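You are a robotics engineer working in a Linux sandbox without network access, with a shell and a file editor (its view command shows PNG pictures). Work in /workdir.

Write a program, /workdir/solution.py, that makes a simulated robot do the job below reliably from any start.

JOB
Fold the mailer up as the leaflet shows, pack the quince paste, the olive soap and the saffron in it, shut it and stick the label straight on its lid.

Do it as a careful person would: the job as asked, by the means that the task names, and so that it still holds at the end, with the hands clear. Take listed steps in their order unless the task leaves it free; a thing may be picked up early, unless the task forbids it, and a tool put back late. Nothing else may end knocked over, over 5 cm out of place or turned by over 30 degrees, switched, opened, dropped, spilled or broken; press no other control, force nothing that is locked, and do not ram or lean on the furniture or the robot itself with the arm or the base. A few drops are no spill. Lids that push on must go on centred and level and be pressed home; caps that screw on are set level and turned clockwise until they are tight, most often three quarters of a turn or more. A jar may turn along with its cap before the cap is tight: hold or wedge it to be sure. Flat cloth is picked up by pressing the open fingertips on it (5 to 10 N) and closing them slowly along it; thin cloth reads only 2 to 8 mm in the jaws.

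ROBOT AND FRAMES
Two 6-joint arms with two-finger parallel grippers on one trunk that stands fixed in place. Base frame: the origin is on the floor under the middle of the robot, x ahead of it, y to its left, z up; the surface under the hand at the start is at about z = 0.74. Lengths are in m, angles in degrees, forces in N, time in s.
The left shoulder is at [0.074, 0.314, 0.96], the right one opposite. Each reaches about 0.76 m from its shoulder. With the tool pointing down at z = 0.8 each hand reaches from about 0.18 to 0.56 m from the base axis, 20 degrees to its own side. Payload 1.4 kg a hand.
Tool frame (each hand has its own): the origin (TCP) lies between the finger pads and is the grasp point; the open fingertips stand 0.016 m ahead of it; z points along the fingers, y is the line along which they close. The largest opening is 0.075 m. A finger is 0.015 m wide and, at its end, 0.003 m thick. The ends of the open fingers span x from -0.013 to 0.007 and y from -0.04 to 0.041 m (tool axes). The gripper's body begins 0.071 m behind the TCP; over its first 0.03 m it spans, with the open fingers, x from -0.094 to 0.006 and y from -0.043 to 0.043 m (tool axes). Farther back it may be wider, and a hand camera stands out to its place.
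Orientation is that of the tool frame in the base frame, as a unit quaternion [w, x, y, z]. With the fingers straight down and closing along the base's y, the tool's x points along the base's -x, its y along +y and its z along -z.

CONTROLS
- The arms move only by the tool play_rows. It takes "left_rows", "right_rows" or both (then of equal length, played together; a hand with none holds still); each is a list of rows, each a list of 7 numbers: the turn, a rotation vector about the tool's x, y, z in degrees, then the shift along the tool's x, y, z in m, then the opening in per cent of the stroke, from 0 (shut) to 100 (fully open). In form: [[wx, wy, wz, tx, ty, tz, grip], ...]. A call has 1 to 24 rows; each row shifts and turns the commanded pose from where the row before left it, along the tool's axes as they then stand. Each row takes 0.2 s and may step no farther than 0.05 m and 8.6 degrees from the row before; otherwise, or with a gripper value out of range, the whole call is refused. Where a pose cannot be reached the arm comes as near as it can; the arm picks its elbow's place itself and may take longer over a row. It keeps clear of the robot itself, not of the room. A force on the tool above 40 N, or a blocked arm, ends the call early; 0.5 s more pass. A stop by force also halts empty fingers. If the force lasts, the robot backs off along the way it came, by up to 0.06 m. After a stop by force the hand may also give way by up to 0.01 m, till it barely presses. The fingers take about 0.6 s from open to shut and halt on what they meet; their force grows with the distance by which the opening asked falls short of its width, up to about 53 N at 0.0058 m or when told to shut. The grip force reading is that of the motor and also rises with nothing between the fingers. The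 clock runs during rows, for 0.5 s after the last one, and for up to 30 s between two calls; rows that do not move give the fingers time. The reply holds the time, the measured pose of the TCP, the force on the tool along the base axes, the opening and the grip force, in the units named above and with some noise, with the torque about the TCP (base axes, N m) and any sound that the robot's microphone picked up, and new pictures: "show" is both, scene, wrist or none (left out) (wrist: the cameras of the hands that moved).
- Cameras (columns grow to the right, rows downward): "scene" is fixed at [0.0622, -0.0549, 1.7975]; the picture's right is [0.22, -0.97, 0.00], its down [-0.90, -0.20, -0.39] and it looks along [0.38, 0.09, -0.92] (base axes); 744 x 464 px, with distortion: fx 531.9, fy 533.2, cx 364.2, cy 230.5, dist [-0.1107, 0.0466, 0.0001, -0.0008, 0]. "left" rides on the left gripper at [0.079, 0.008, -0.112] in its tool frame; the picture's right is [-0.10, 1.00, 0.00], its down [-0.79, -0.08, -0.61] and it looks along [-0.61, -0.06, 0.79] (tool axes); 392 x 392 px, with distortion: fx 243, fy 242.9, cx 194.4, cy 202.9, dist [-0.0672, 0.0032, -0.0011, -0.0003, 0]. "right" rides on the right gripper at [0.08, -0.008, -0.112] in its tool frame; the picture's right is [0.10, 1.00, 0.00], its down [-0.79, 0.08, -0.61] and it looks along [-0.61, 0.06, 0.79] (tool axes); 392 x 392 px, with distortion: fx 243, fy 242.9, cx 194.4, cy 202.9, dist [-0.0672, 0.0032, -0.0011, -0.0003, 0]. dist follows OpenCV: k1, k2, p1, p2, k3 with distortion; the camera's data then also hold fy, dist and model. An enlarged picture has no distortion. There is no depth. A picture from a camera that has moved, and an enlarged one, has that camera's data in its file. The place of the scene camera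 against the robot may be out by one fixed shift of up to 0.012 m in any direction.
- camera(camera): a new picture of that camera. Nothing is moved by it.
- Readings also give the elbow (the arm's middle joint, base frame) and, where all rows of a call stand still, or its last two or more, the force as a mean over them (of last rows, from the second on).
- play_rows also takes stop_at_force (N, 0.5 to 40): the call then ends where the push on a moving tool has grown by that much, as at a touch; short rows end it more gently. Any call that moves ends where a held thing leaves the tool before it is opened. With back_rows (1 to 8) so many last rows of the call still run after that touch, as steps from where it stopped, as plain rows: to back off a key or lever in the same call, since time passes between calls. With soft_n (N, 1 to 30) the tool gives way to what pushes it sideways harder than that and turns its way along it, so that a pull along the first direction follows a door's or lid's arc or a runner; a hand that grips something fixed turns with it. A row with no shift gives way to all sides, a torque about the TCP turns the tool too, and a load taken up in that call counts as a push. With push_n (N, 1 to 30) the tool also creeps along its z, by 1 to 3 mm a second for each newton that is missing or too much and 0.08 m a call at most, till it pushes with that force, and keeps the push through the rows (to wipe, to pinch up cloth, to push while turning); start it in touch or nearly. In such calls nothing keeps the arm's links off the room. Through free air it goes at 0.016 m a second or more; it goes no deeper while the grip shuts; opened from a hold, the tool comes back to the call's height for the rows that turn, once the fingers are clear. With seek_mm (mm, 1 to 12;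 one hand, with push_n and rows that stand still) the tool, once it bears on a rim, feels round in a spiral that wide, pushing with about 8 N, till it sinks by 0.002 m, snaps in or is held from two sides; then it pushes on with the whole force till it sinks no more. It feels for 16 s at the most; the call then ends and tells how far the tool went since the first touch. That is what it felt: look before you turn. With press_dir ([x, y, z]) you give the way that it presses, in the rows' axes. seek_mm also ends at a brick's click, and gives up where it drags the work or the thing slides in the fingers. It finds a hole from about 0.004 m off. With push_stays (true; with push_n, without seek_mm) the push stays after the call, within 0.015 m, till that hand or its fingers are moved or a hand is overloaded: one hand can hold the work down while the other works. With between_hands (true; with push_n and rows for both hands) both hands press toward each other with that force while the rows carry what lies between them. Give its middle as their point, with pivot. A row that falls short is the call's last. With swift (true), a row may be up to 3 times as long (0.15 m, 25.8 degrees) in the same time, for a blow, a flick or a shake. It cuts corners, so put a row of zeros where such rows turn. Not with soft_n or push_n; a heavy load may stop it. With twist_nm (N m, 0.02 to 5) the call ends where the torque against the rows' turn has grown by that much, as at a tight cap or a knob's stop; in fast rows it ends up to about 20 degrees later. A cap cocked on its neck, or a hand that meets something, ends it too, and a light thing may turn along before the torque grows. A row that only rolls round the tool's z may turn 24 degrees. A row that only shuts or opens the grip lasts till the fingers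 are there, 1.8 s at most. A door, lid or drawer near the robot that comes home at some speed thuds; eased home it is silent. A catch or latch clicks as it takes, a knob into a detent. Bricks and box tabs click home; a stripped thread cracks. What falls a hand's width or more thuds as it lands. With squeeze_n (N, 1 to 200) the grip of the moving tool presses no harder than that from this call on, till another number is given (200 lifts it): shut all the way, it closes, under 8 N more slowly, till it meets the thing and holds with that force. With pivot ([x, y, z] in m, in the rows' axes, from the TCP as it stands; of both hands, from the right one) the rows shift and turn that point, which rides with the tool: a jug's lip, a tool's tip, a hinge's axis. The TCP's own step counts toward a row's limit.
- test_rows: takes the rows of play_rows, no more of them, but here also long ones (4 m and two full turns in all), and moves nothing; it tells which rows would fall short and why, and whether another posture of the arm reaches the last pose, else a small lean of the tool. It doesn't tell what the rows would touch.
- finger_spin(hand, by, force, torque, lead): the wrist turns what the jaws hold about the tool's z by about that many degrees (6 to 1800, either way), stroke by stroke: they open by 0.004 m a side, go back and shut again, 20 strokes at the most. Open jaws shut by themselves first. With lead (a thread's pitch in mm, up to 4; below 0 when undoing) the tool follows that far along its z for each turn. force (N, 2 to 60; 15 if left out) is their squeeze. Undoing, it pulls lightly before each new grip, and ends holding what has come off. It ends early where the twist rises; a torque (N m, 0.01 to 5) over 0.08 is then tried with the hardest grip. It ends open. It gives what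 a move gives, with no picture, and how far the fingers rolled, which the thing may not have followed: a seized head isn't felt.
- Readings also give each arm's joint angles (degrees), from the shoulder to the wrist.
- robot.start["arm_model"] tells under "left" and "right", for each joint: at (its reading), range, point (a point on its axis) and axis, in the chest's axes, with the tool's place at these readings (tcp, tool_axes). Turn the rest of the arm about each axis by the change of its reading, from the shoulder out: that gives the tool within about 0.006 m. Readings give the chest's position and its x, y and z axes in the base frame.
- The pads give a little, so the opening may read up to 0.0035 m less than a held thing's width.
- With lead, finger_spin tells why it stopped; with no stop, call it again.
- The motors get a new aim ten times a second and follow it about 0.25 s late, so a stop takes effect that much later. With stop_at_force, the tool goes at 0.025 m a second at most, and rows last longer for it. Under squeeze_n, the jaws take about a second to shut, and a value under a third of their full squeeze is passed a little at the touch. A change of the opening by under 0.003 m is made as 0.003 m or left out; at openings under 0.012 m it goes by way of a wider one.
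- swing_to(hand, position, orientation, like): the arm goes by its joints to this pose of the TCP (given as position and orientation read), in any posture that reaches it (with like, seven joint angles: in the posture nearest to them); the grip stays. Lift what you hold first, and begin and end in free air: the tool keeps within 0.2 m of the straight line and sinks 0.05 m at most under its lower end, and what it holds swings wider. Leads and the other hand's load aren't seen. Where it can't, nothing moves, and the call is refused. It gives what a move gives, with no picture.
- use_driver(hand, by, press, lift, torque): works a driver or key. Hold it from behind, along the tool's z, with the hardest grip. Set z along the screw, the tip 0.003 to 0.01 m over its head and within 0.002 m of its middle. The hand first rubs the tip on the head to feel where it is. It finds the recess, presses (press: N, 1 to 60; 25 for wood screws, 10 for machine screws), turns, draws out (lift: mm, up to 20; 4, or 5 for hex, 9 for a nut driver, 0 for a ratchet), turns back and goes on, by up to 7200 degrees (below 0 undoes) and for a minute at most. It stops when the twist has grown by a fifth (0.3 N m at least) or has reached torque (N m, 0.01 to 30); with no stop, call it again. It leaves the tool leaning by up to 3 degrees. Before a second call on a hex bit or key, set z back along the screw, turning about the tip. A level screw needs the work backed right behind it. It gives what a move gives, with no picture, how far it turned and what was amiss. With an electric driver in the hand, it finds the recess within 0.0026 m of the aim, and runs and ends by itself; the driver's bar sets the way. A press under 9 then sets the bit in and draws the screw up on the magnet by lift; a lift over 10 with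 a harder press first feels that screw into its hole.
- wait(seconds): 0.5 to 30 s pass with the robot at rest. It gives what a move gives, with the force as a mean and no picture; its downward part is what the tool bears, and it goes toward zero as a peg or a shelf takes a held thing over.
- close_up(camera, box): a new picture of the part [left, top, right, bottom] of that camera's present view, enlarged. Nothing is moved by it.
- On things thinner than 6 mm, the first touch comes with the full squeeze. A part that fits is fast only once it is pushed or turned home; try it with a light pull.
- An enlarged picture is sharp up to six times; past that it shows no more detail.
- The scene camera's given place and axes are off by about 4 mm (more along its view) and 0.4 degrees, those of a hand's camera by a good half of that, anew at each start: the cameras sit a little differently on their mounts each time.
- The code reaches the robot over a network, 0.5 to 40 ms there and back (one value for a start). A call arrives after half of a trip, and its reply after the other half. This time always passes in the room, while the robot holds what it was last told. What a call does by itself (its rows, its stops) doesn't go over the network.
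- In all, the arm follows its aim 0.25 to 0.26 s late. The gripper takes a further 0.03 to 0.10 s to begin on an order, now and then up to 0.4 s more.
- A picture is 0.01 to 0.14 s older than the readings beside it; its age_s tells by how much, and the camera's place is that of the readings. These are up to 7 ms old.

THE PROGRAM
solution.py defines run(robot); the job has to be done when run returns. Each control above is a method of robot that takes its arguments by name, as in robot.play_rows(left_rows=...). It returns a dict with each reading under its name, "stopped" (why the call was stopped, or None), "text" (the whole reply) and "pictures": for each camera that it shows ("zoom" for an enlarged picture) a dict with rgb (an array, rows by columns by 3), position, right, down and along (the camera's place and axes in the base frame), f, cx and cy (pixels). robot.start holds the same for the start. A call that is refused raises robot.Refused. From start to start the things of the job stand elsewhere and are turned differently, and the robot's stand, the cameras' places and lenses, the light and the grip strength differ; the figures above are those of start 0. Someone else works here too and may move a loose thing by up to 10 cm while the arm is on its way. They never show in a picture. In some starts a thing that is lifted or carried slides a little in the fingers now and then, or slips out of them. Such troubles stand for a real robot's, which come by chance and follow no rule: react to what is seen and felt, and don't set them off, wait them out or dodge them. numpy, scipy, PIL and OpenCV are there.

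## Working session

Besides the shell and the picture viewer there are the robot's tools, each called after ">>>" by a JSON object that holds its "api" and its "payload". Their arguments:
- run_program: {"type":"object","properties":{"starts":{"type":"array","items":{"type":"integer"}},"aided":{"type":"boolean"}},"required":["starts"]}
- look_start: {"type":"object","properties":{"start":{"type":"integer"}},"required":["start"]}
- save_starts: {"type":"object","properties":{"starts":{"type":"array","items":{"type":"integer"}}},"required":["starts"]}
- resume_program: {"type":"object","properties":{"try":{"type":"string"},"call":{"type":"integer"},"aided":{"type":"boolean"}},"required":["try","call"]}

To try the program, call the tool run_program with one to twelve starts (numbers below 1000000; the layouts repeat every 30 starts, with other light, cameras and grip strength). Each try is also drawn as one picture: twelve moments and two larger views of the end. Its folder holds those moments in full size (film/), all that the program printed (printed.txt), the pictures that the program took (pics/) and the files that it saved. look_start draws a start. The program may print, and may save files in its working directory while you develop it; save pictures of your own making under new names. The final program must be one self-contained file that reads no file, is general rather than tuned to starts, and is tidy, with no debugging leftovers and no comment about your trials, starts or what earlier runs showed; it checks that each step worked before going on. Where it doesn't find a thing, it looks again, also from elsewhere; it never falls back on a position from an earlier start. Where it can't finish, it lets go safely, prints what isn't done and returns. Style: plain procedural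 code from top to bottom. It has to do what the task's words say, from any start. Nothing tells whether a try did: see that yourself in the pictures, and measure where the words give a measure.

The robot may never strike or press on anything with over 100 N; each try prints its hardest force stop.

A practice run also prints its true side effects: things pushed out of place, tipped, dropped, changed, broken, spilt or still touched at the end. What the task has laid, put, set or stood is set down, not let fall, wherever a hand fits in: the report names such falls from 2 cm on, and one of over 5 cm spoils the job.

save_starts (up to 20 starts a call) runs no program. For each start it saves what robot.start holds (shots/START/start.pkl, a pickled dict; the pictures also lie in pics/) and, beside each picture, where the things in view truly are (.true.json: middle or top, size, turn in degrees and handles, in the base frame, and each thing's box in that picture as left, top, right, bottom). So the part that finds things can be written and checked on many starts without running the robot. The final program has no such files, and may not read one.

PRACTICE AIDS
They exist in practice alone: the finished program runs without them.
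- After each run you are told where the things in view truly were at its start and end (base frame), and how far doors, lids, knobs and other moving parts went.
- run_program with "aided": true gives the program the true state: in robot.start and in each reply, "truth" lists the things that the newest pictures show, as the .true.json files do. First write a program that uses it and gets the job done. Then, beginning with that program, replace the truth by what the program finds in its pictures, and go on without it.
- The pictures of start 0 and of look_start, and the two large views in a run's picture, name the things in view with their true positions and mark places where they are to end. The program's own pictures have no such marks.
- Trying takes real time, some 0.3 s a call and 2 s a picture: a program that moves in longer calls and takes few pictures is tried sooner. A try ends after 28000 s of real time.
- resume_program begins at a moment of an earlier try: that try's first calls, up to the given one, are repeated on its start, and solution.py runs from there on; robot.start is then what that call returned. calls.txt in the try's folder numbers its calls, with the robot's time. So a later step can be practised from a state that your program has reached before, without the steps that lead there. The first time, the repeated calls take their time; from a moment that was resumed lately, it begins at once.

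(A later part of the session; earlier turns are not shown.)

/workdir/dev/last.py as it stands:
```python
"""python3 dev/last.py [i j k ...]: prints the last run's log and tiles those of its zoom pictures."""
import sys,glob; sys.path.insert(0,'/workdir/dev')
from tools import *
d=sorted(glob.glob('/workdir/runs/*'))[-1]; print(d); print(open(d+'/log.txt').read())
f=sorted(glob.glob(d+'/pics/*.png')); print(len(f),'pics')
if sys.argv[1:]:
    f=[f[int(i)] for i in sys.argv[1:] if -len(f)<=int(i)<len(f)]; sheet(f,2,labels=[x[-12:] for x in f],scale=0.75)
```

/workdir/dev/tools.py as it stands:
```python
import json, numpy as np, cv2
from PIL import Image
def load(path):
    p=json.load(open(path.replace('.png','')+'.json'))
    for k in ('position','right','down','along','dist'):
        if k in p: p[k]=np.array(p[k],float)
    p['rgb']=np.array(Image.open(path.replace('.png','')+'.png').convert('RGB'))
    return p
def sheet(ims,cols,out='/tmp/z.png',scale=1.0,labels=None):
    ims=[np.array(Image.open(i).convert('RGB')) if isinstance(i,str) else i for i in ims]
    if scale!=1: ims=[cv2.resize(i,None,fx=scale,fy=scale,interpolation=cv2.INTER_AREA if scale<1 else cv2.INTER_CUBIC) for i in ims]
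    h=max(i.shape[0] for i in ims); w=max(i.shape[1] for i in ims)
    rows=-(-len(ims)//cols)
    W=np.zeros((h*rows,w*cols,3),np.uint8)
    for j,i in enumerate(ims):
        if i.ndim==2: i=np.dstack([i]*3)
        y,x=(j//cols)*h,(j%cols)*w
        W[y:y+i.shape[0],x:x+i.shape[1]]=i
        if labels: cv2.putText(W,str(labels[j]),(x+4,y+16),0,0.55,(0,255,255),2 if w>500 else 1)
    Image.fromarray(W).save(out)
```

>>> {"api": "resume_program", "payload": {"try": "051_start10", "call": 253, "aided": true}}

```text
start 10: the program ran to its end; ended at 525 s after 26 calls; force stops 0; side effects: parcel on the floor; picture: runs/054_start10/film.png
truly, at the start (base frame, m): mailer middle [0.517, 0.128, 0.741], turned 13.0 degrees; quince paste middle [0.433, 0.536, 0.749], turned 103.0 degrees; mailer inside top [0.516, 0.132, 0.743], turned 13.0 degrees; olive soap middle [0.586, 0.528, 0.749], turned -175.0 degrees; saffron middle [0.407, -0.254, 0.748], turned -112.0 degrees; label middle [0.505, -0.18, 0.815], turned -90.0 degrees; mailer left inner wall middle [0.325, 0.085, 0.741], turned to 0.0 degrees (shut 90.0, open 0.0); mailer left wall top middle [0.359, 0.092, 0.741], turned to 0.0 degrees (shut 90.0, open 0.0); mailer left lid wing middle [0.376, 0.272, 0.741], turned to 0.0 degrees (shut 90.0, open 0.0); mailer left front ear middle [0.425, 0.02, 0.741], turned to -0.0 degrees (shut 90.0, open 0.0); mailer left back ear middle [0.387, 0.186, 0.741], turned to 0.0 degrees (shut 90.0, open 0.0); mailer left outer wall middle [0.394, 0.1, 0.741], turned to -0.0 degrees (shut 90.0, open 0.0); mailer lid middle [0.479, 0.295, 0.741], turned to -0.0 degrees (shut 90.0, open 0.0); mailer tuck flap middle [0.462, 0.374, 0.741], turned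 to -0.0 degrees (shut 90.0, open 0.0); mailer back wall middle [0.498, 0.212, 0.741], turned to -0.0 degrees (shut 90.0, open 0.0); mailer front wall middle [0.536, 0.044, 0.741], turned to 0.0 degrees (shut 90.0, open 0.0)
truly, at the end (base frame, m): mailer middle [0.394, -0.148, 0.055], turned -113.0 degrees; quince paste middle [0.306, -0.014, 0.749], turned 26.0 degrees; olive soap middle [0.401, 0.128, 0.749], turned 177.0 degrees; saffron middle [0.407, -0.254, 0.748], turned -112.0 degrees; label middle [0.505, -0.18, 0.815], turned -90.0 degrees
truly, parts that move: mailer left inner wall turns from 90 (shut) to 0 (open) degrees: 0 at the start, 0 to 98.3 on the way, 98.2 at the end; mailer left wall top turns from 90 (shut) to 0 (open) degrees: 0 at the start, 0 to 81.1 on the way, 81.1 at the end; mailer left lid wing turns from 90 (shut) to 0 (open) degrees: 0 at the start, -9.4 to 2 on the way, -0.3 at the end; mailer left front ear turns from 90 (shut) to 0 (open) degrees: -0 at the start, -0 to 89.5 on the way, 89.5 at the end; mailer left back ear turns from 90 (shut) to 0 (open) degrees: 0 at the start, 0 to 89.5 on the way, 89.5 at the end; mailer left outer wall turns from 90 (shut) to 0 (open) degrees: -0 at the start, -0 to 89.6 on the way, 89.6 at the end; mailer lid turns from 90 (shut) to 0 (open) degrees: -0 at the start, -23.7 to -0 on the way, -13.9 at the end; mailer tuck flap turns from 90 (shut) to 0 (open) degrees: -0 at the start, -0 to 22.7 on the way, 22.7 at the end
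```

```bash
cd /workdir && python3 dev/last.py 3 5 8 10 11 -1 | sed -E 's/(fear|bear|inner|outer|top)[LR]:[0-9]* ?//g'
```

```text
/workdir/runs/054_start10
  follow err [1.3 0.9] 1.0
254 moved |r p[50, -57, 36] e[5, -3, 0] F[0, 0, 11] |M [384, 96, 742] -93 t0 back:90 front:90 lid:-13 
  gap 0.0398 7.8
262 gripped |l p[-438, 186, 6] e[2, 4, 1] F[2, -2, 2] |M [384, 98, 741] -93 t0 
  gap 0.0398 [7.6, 3.5, 0.6]
266 down |l p[-31, 17, 17] e[1, 10, 9] F[-1, 1, 7] |M [305, -17, 745] -64 t3 back:91 front:90 lid:-24 tuck:23 wingL:-9
269 olive soap |M [299, -15, 741] -63 t0 back:91 front:90 lid:-14 tuck:23
[('quince paste', array([-430.1,  369.5]), 103.0, 0), ('olive soap', array([-81.1, 155.8]), 177.0, 0), ('saffron', array([262. , -12.3]), -112.0, 0)]
  gap 0.0471 6.5
272 gripped |l p[-432, 372, 5] e[1, 2, 0] F[1, 3, 3] |M [299, -16, 741] -63 t0 
  gap 0.0471 [-0.6, -1.8, -2.2]
call 274 HEARD heard: thud
276 down |l p[3, 7, 5] e[1, 0, -3] F[3, 1, 0] |M [394, -148, 55] -113 t84 
SHORT 279 ["row 9 (row 9: the arm would meet the robot's body; short by 0.003 m and 0.0 degrees)"]
Traceback (most recent call last):
  File "solution.py", line 12, in run
    pack(); checkpoint()
    ~~~~^^
  File "/workdir/dev/ops.py", line 330, in pack
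    if name!='olive soap': fly(**{hand:standby(hand)})
                           ~~~^^^^^^^^^^^^^^^^^^^^^^^^
  File "/workdir/dev/motion.py", line 258, in fly
    return drive(paths, **kw)
  File "/workdir/dev/motion.py", line 233, in drive
    if S.get("strict", True): raise ValueError("stopped")
                              ^^^^^^^^^^^^^^^^^^^^^^^^^^^
ValueError: stopped


3 pics
```

View /tmp/z.png

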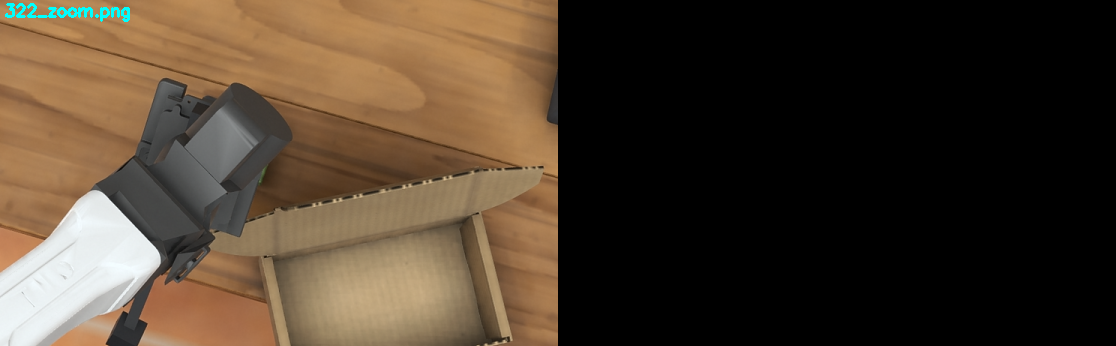

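```bash
cd /workdir; ls; wc -l dev/*.py; cat dev/base.py dev/model.py
```

```text
dev
pics
runs
shots
solution.py
start0
  109 dev/base.py
   21 dev/d.py
   29 dev/dry.py
   16 dev/exp.py
    7 dev/last.py
   56 dev/model.py
  278 dev/motion.py
  332 dev/ops.py
   99 dev/ops_old.py
   61 dev/plan.py
   20 dev/tools.py
   96 dev/view.py
  249 dev/vision.py
 1373 total
import numpy as np
import cv2
from scipy.spatial.transform import Rotation, Slerp

TABLE = 0.74
HANDS = ("left", "right")
UP = np.array([0.0, 0.0, 1.0])
S = {}


def unit(v):
    v = np.asarray(v, float)
    return v / np.linalg.norm(v)


def rot(axis, deg):
    return Rotation.from_rotvec(unit(axis) * np.radians(deg)).as_matrix()


def rotvec(R):
    return np.degrees(Rotation.from_matrix(R).as_rotvec())


def frame(R, p):
    T = np.eye(4)
    T[:3, :3] = R
    T[:3, 3] = p
    return T


def apply(T, pts):
    return np.asarray(pts, float) @ T[:3, :3].T + T[:3, 3]


def read_pose(reply, hand):
    w, x, y, z = reply[hand + "_orientation"]
    return frame(Rotation.from_quat([x, y, z, w]).as_matrix(), reply[hand + "_position"])


def project(pic, pts):
    d = np.asarray(pts, float) - pic["position"]
    z = np.maximum(d @ pic["along"], 1e-3)
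    x, y = d @ pic["right"] / z, d @ pic["down"] / z
    if "dist" in pic:
        k1, k2, p1, p2, k3 = pic["dist"]
        r2 = np.minimum(x * x + y * y, 2.5)
        k = 1 + r2 * (k1 + r2 * (k2 + r2 * k3))
        x, y = (x * k + 2 * p1 * x * y + p2 * (r2 + 2 * x * x), y * k + p1 * (r2 + 2 * y * y) + 2 * p2 * x * y)
    return np.stack([pic["cx"] + pic["f"] * x, pic["cy"] + pic.get("fy", pic["f"]) * y], -1)


def rays(pic, px):
    px = np.asarray(px, float).reshape(-1, 2)
    K = np.array([[pic["f"], 0, pic["cx"]], [0, pic.get("fy", pic["f"]), pic["cy"]], [0, 0, 1]])
    n = cv2.undistortPoints(px[:, None], K, np.asarray(pic.get("dist", np.zeros(5)), float))[:, 0]
    return n[:, :1] * pic["right"] + n[:, 1:] * pic["down"] + pic["along"]


def on_plane(pic, px, z):
    d = rays(pic, px)
    return pic["position"] + d * ((z - pic["position"][2]) / d[:, 2:])


JOINTS = [0, 1, 3, 4, 5, 6]


def arm_setup(start):
    S["arm"] = {}
    for hand in HANDS:
        m = start["arm_model"][hand]
        chest = np.array(start["chest position"])
        S["arm"][hand] = dict(
            at=np.array(m["at"])[JOINTS], range=np.array(m["range"])[JOINTS],
            point=np.array(m["point"])[JOINTS] + chest, axis=np.array([unit(m["axis"][j]) for j in JOINTS]),
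            tool=frame(Rotation.from_matrix(np.array(m["tool_axes"]).T).as_matrix(), np.array(m["tcp"]) + chest))


def chain(hand, q):
    """Tool pose, joint points and joint axes at the joint angles q."""
    m = S["arm"][hand]
    turns = Rotation.from_rotvec(m["axis"] * np.radians(q - m["at"])[:, None]).as_matrix()
    T, points, axes = np.eye(4), [], []
    for R, p, a in zip(turns, m["point"], m["axis"]):
        points.append(T[:3, :3] @ p + T[:3, 3])
        axes.append(T[:3, :3] @ a)
        T = T @ frame(R, p - R @ p)
    return T @ m["tool"], np.array(points), np.array(axes)


def solve_joints(hand, T, q, steps=30):
    """Joint angles near q for the pose T, and how far they miss it (m)."""
    lo, hi = S["arm"][hand]["range"].T
    q = np.array(q, float)
    for _ in range(steps):
        now, points, axes = chain(hand, q)
        e = np.r_[T[:3, 3] - now[:3, 3], 0.15 * np.radians(rotvec(T[:3, :3] @ now[:3, :3].T))]
        if np.linalg.norm(e) < 1e-4:
            break
        J = np.vstack([np.cross(axes, now[:3, 3] - points).T, 0.15 * axes.T])
        dq = np.degrees(J.T @ np.linalg.solve(J @ J.T + 1e-4 * np.eye(6), e))
        q = np.clip(q + dq * min(1, 25 / np.abs(dq).max()), lo, hi)
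    return q, np.linalg.norm(e)


def tool_axes(point, side):
    """Tool axes with the fingers along `point` and the camera's side towards `side`."""
    z = unit(point)
    x = unit(np.asarray(side, float) - z * (z @ side))
    return np.column_stack([x, np.cross(z, x), z])
from base import *

CARD = 0.003


def mailer_panels():
    """name: (parent, point on the crease, crease axis, outline in the flat blank's frame)."""
    def both(half):
        return half + [(-x, y) for x, y in half[::-1]]
    panels = {
        "base": (None, None, None, both([(.0932, -.054), (.0932, .054)])),
        "front": ("base", (0, -.054), (-1, 0), both([(.004, -.1085), (.009, -.1122), (.0107, -.1183), (.09, -.1183), (.09, -.054)])),
        "back": ("base", (0, .054), (1, 0), both([(.09, .054), (.09, .119)])),
        "lid": ("back", (0, .119), (1, 0), both([(.0824, .119), (.0824, .2237)])),
        "tuck": ("lid", (0, .2237), (1, 0), both([(.0772, .2237), (.0772, .2605), (.074, .2716), (.0658, .2795), (.0547, .2826)])),
    }
    ear = [(.09, .0575), (.135, .0575), (.139, .0614), (.139, .1013), (.1144, .1155), (.09, .117)]
    wing = [(.0824, .1215), (.0946, .1234), (.107, .13), (.119, .141), (.129, .153), (.1377, .1657), (.1377, .1973), (.0824, .2167)]
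    for s, side in ((1, "R"), (-1, "L")):
        for name, parent, x, outline in (
                ("fear", "front", .0897, [(x, -y) for x, y in ear[::-1]]), ("bear", "back", .0897, ear), ("wing", "lid", .082, wing),
                ("outer", "base", .0932, [(.0932, -.054), (.0985, -.0555), (.158, -.0555), (.158, .0555), (.0985, .0555), (.0932, .054)]),
                ("top", "outer" + side, .1582, [(.158, -.0515), (.1652, -.0512), (.1652, .0512), (.158, .0515)]),
                ("inner", "top" + side, .1652, [(.1652, -.0512), (.227, -.048), (.227, .048), (.1652, .0512)])):
            panels[name + side] = (parent, (s * x, 0), (0, -s), [(s * x, y) for x, y in outline[::s]])
    return panels


PANELS = mailer_panels()


def panel_frames(M, angles):
    """Where each panel's flat-blank frame lies when the creases stand at these angles."""
    out = {"base": M}
    for name, (parent, point, axis, _) in PANELS.items():
        if parent:
            R, p = rot([*axis, 0], angles.get(name, 0.0)), np.array([*point, 0.0])
            out[name] = out[parent] @ frame(R, p - R @ p)
    return out


def flat_outline(step=0.005):
    """Points on the cut edge of the flat blank, with their outward normals."""
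    polys = [np.array(p[3]) for p in PANELS.values()]
    slots = [np.array([(.084, .017), (.084, .04), (.0887, .04), (.0887, .017)])[::sx * sy] * (sx, sy) for sx in (1, -1) for sy in (1, -1)]
    pts, normals = [], []
    for poly in polys:
        for a, b in zip(poly, np.roll(poly, -1, 0)):
            n = max(1, round(np.linalg.norm(b - a) / step))
            out = unit([b[1] - a[1], a[0] - b[0]])
            for t in (np.arange(n) + 0.5) / n:
                p = a + t * (b - a)
                if all(cv2.pointPolygonTest(q.astype(np.float32), tuple(p + d * out), False) < 0 for q in polys for d in (0.001, 0.005)):
                    pts.append([*p, CARD / 2])
                    normals.append([*out, 0])
    return np.array(pts), np.array(normals)
```

```bash
cd /workdir; cat dev/motion.py
```

```text
from model import *
import pickle, os

TIP = frame(np.eye(3), [0.0, 0.0, 0.016])
SINK = np.array([0.0, 0.0, -0.0015])
LAG = np.array([0.25, 1.0, 0.55, 0.6, 0.5, 0.45])
STIFF = np.radians([80.0, 80.0, 80.0, 10.0, 10.0, 10.0])
FLEX = np.array([0.05, 0.05, 0.06, 0.45, 0.9, 0.5])
SAG = np.array([0.0, 0.14, 0.08, 0.0, 0.0, 0.0])


def begin(robot):
    S["robot"], S["reply"] = robot, robot.start
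    arm_setup(robot.start)
    S["cmd"] = {h: read_pose(robot.start, h) for h in HANDS}
    S["errors"] = {"scene": np.eye(4), "left": np.zeros(15), "right": np.zeros(15)}
    S["push"] = {h: np.zeros(3) for h in HANDS}
    S["contact"] = {h: np.zeros(3) for h in HANDS}
    S["aim"] = {h: joints(h) for h in HANDS}
    S["way"] = {h: np.zeros(6) for h in HANDS}
    S["sent"] = {h: read_joints(h) for h in HANDS}
    S["grip"] = {h: 100.0 for h in HANDS}
    S["scene"] = {k: v for k, v in robot.start["pictures"]["scene"].items()}
    S["n"] = 0


def checkpoint():
    if S.get("dry"):
        return
    pickle.dump({k: v for k, v in S.items() if k not in ("robot", "shots")}, open(f"S{S['n']}.pkl", "wb"))
    print("checkpoint", S["n"])


def restore(robot, run, n):
    S.update(pickle.load(open(f"/workdir/runs/{run}/S{n}.pkl", "rb")))
    S["robot"] = robot


LOG = []


def call(name, **kw):
    if S.get("dry"):
        return {**S["reply"], "pictures": {"zoom": None, "left": None, "right": None}}
    r = getattr(S["robot"], name)(**kw)
    S["n"] += 1
    if "left_position" in r:
        S["reply"] = r
    if r.get("stopped"):
        print("call", S["n"], "stopped:", r["stopped"])
    if "truth" in r:
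        S["truth"] = r["truth"]
    if "left_position" in r:
        LOG.append(dict(n=S["n"], q={h: joints(h) for h in HANDS}, aim=dict(S["aim"]), gap={h: r[h + "_opening"] for h in HANDS}, truth=S.get("truth"), M=S.get("M"), gauge=S.get("gauge")))
    for k in r:
        if k == "text":
            for line in r[k].splitlines():
                if any(w in line.lower() for w in ("sound", "heard", "click", "thud", "crack", "microph")): print("call", S["n"], "HEARD", line[:120]); S["clicks"] = S.get("clicks", 0) + line.count("click")
    return r


def read_joints(hand):
    return np.array(S["reply"][hand + "_joint angles"])[JOINTS]


def torques(hand, q, push=np.zeros(3), weight=0.0):
    """Joint torques from the arm's weight and from what the fingertips push against."""
    T, points, axes = chain(hand, q)
    masses = np.array([0, 1.3, 1.0, 0.4, 0.4, 0.7])
    centres = np.array([points[0], points[1:3].mean(0), points[2:4].mean(0), points[3], points[4], apply(T, [-0.03, 0, -0.1])])
    moments = np.cumsum((masses[:, None] * centres)[::-1], 0)[::-1] - np.cumsum(masses[::-1])[::-1, None] * points
    return (axes * (np.cross(moments, -9.8 * weight * UP) - np.cross(apply(T @ TIP, S["contact"][hand]) - points, push))).sum(1)


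def joints(hand):
    q = read_joints(hand)
    return q + S["errors"][hand][:6] + FLEX * torques(hand, q, S["push"][hand], 1.0)


def tip_at(hand, q):
    return frame(np.eye(3), S["errors"][hand][6:9] + SINK) @ chain(hand, q)[0] @ TIP


def pose(hand):
    return tip_at(hand, joints(hand))


def aimed(hand):
    return tip_at(hand, S["aim"][hand])


def tip_joints(hand, T, like):
    return solve_joints(hand, frame(np.eye(3), -S["errors"][hand][6:9] - SINK) @ T @ np.linalg.inv(TIP), like, 60)


def between(a, b, n):
    w = Rotation.from_matrix(a[:3, :3].T @ b[:3, :3]).as_rotvec()
    return [frame(a[:3, :3] @ Rotation.from_rotvec(w * t).as_matrix(), a[:3, 3] + t * (b[:3, 3] - a[:3, 3]))
            for t in np.arange(1, n + 1) / n]


def steps_between(a, b, step, turn):
    return int(np.ceil(max(np.linalg.norm(b[:3, 3] - a[:3, 3]) / step, np.linalg.norm(rotvec(a[:3, :3].T @ b[:3, :3])) / turn, 1e-6)))


def by_joints(hand, q1, step=0.03, turn=6.5):
    q0, n = S["aim"][hand], 1
    while True:
        path = [q0 + (q1 - q0) * t for t in np.arange(n + 1) / n]
        poses = [tip_at(hand, q) for q in path]
        if all(steps_between(a, b, step, turn) == 1 for a, b in zip(poses, poses[1:])):
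            return path[1:]
        n += 1


def best_joints(h, T):
    out = []
    for roll in (0, -80, 80):
        out.append(tip_joints(h, T, np.array([30, 40, 85, 30, 90, roll])))
        if out[-1][1] < 1e-3:
            break
    return min(out, key=lambda o: o[1])


SHORT = {"front wall": "front", "back wall": "back", "lid": "lid", "tuck flap": "tuck"}
for s_, n_ in (("L", "left"), ("R", "right")):
    for a_, b_ in (("front ear", "fear"), ("back ear", "bear"), ("lid wing", "wing"), ("outer wall", "outer"), ("wall top", "top"), ("inner wall", "inner")):
        SHORT[n_ + " " + a_] = b_ + s_


def true_state():
    ang, M = {}, None
    for t in S.get("truth", []):
        if "now" in t and t["name"][7:] in SHORT:
            ang[SHORT[t["name"][7:]]] = t["now"]
        if t["name"] == "mailer":
            M = t
    return M, ang


def report(tag, *hands):
    if S.get("dry"):
        return print("--", tag)
    r = S["reply"]
    s = f"{S['n']} {tag}"
    for h in hands:
        T, A = pose(h), aimed(h)
        Mi = np.linalg.inv(S.get("M", np.eye(4)))
        s += f" |{h[0]} p{np.round(apply(Mi, T[:3, 3]) * 1000).astype(int).tolist()} e{np.round(Mi[:3, :3] @ (T[:3, 3] - A[:3, 3]) * 1000).astype(int).tolist()} F{np.round(Mi[:3, :3] @ r[h + '_ft_force']).astype(int).tolist()}"
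    M, ang = true_state()
    if M: s += f" |M {[round(v * 1000) for v in M['centre']]} {M['yaw']:.0f} t{M['tilt']}"
    print(s, " ".join(f"{k}:{v:.0f}" for k, v in sorted(ang.items()) if abs(v) > 1.5))


def look(camera):
    return call("camera", camera=camera)["pictures"][camera]


def zoom(centre, size):
    pic = S["scene"]
    u, v = project(pic, centre)
    h = size / 2 * pic["f"] / ((np.asarray(centre) - pic["position"]) @ pic["along"])
    return call("close_up", camera="scene", box=[float(x) for x in (max(u - 1.6 * h, 0), max(v - h, 0), min(u + 1.6 * h, 744), min(v + h, 464))])["pictures"]["zoom"]


def at(p, point, side):
    """Tip pose in the mailer's frame (z = 0 is the card's mid-plane)."""
    return S["M"] @ frame(tool_axes(point, side), p)


def sync():
    m, _ = true_state()
    if m: S["M"] = S["gauge"] @ frame(rot(UP, m["yaw"]), [m["centre"][0], m["centre"][1], 0.7415])
    S.setdefault("ang", {}).update(_)


def finger(T, y=0.0, x=0.0):
    """Tip pose that puts the point (x, y) of the fingers' end at T."""
    return T @ frame(np.eye(3), [-x, -y, 0])


def about(T, point, axis, deg):
    R = rot(S['M'][:3, :3] @ axis, deg)
    p = apply(S['M'], point)
    return frame(R, p - R @ p) @ T


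def track(hand, way, step=0.008, turn=5.0):
    """Joint path through (tip pose, force in the mailer's frame) pairs."""
    q, T, f0, g0, path = S["aim"][hand], aimed(hand), S["push"][hand], S["grip"][hand], []
    for w in way:
        goal, f, *gap = w if isinstance(w, tuple) else (w, np.zeros(3))
        g = gap[0] / 0.00075 if gap else g0
        f = S["M"][:3, :3] @ np.asarray(f, float)
        n = max(steps_between(T, goal, step, turn), int(np.ceil(np.linalg.norm(f - f0) / 7)))
        for i, P in enumerate(between(T, goal, n)):
            q, miss = tip_joints(hand, P, q)
            if miss > 1e-3 or q[2] < 22:
                raise ValueError(("UNREACHABLE", hand, round(miss, 4), q.round()))
            push = f0 + (f - f0) * (i + 1) / n
            give = np.linalg.norm((chain(hand, q - torques(hand, q, push) / STIFF)[0] - chain(hand, q)[0])[:3, 3])
            path.append((q, push * min(1, S.get("cap", 0.09) / (give + 1e-9)), *([g0 + (g - g0) * (i + 1) / n] if gap else [])))
        T, f0, g0 = goal, f, g
    return path


def drive(paths, grip=None, hold=0, **kw):
    for h, g in (grip or {}).items():
        paths.setdefault(h, [(S["aim"][h], S["push"][h])])
        S["grip"][h] = float(np.clip(g, 0, 100))
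    n = max(len(p) for p in paths.values()) + hold
    if S.get("dry"):
        return S["dry"](paths, n)
    for i in range(0, n, 24):
        rows = {}
        for h, p in paths.items():
            rows[h + "_rows"] = []
            for k in range(i, min(i + 24, n)):
                q, f, *g = p[min(k, len(p) - 1)]
                S["grip"][h] = g[0] if g else S["grip"][h]
                sent = q - S["errors"][h][:6] - FLEX * torques(h, q, f, 1.0) - torques(h, q, f) / STIFF
                S["way"][h] = np.clip(S["way"][h] + (sent - S["sent"][h]) / 0.15, -1, 1)
                T = chain(h, sent - SAG + LAG * S["way"][h])[0]
                d = np.linalg.inv(S["cmd"][h]) @ T
                w, t = rotvec(d[:3, :3]), d[:3, 3]
                w, t = w * min(1, 8.5 / (np.linalg.norm(w) + 1e-9)), t * min(1, 0.049 / (np.linalg.norm(t) + 1e-9))
                rows[h + "_rows"].append([*map(float, w), *map(float, t), float(S["grip"][h])])
                S["cmd"][h] = S["cmd"][h] @ frame(Rotation.from_rotvec(np.radians(w)).as_matrix(), t)
                S["aim"][h], S["push"][h], S["sent"][h] = q, f, sent
        r = call("play_rows", **rows, **kw)
        if r["stopped"] or "out of reach" in r["text"]:
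            if not r["stopped"]: print("SHORT", S["n"], [v for k, v in r.items() if "out of reach" in k])
            if S.get("strict", True): raise ValueError("stopped")
            for h in paths:
                S["cmd"][h], S["push"][h], S["sent"][h] = read_pose(r, h), np.zeros(3), read_joints(h)
                S["aim"][h] = joints(h)
            break
    return r


def go(left=None, right=None, step=0.008, turn=5.0, **kw):
    return drive({h: track(h, w if isinstance(w, list) else [w], step, turn) for h, w in (("left", left), ("right", right)) if w is not None}, **kw)


def fly(left=None, right=None, **kw):
    """Joint-space moves through the given tip poses."""
    paths = {}
    for h, way in (("left", left), ("right", right)):
        if way is None:
            continue
        keep, paths[h] = S["aim"][h], []
        for T in way if isinstance(way, list) else [way]:
            q, miss = best_joints(h, T)
            if miss > 1e-3: raise ValueError(("UNREACHABLE fly", h, miss, q.round()))
            paths[h] += [(p, np.zeros(3)) for p in by_joints(h, q, 0.04, 7.5)]
            S["aim"][h] = q
        S["aim"][h] = keep
    return drive(paths, **kw)


def shifted(T, d):
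    return frame(np.eye(3), S["M"][:3, :3] @ d) @ T


def back_off(T, d):
    return T @ frame(np.eye(3), [0, 0, -d])


def dump():
    pickle.dump(S.get("shots", []), open("shots.pkl", "wb"))
    pickle.dump(LOG, open("log.pkl", "wb"))


def resync(hand):
    """Makes the robot's commanded pose the one on record again."""
    T = S["cmd"][hand]
    x, y, z, w = Rotation.from_matrix(T[:3, :3]).as_quat()
    call("swing_to", hand=hand, position=T[:3, 3].tolist(), orientation=[w, x, y, z], like=S["reply"][hand + "_joint angles"])
```

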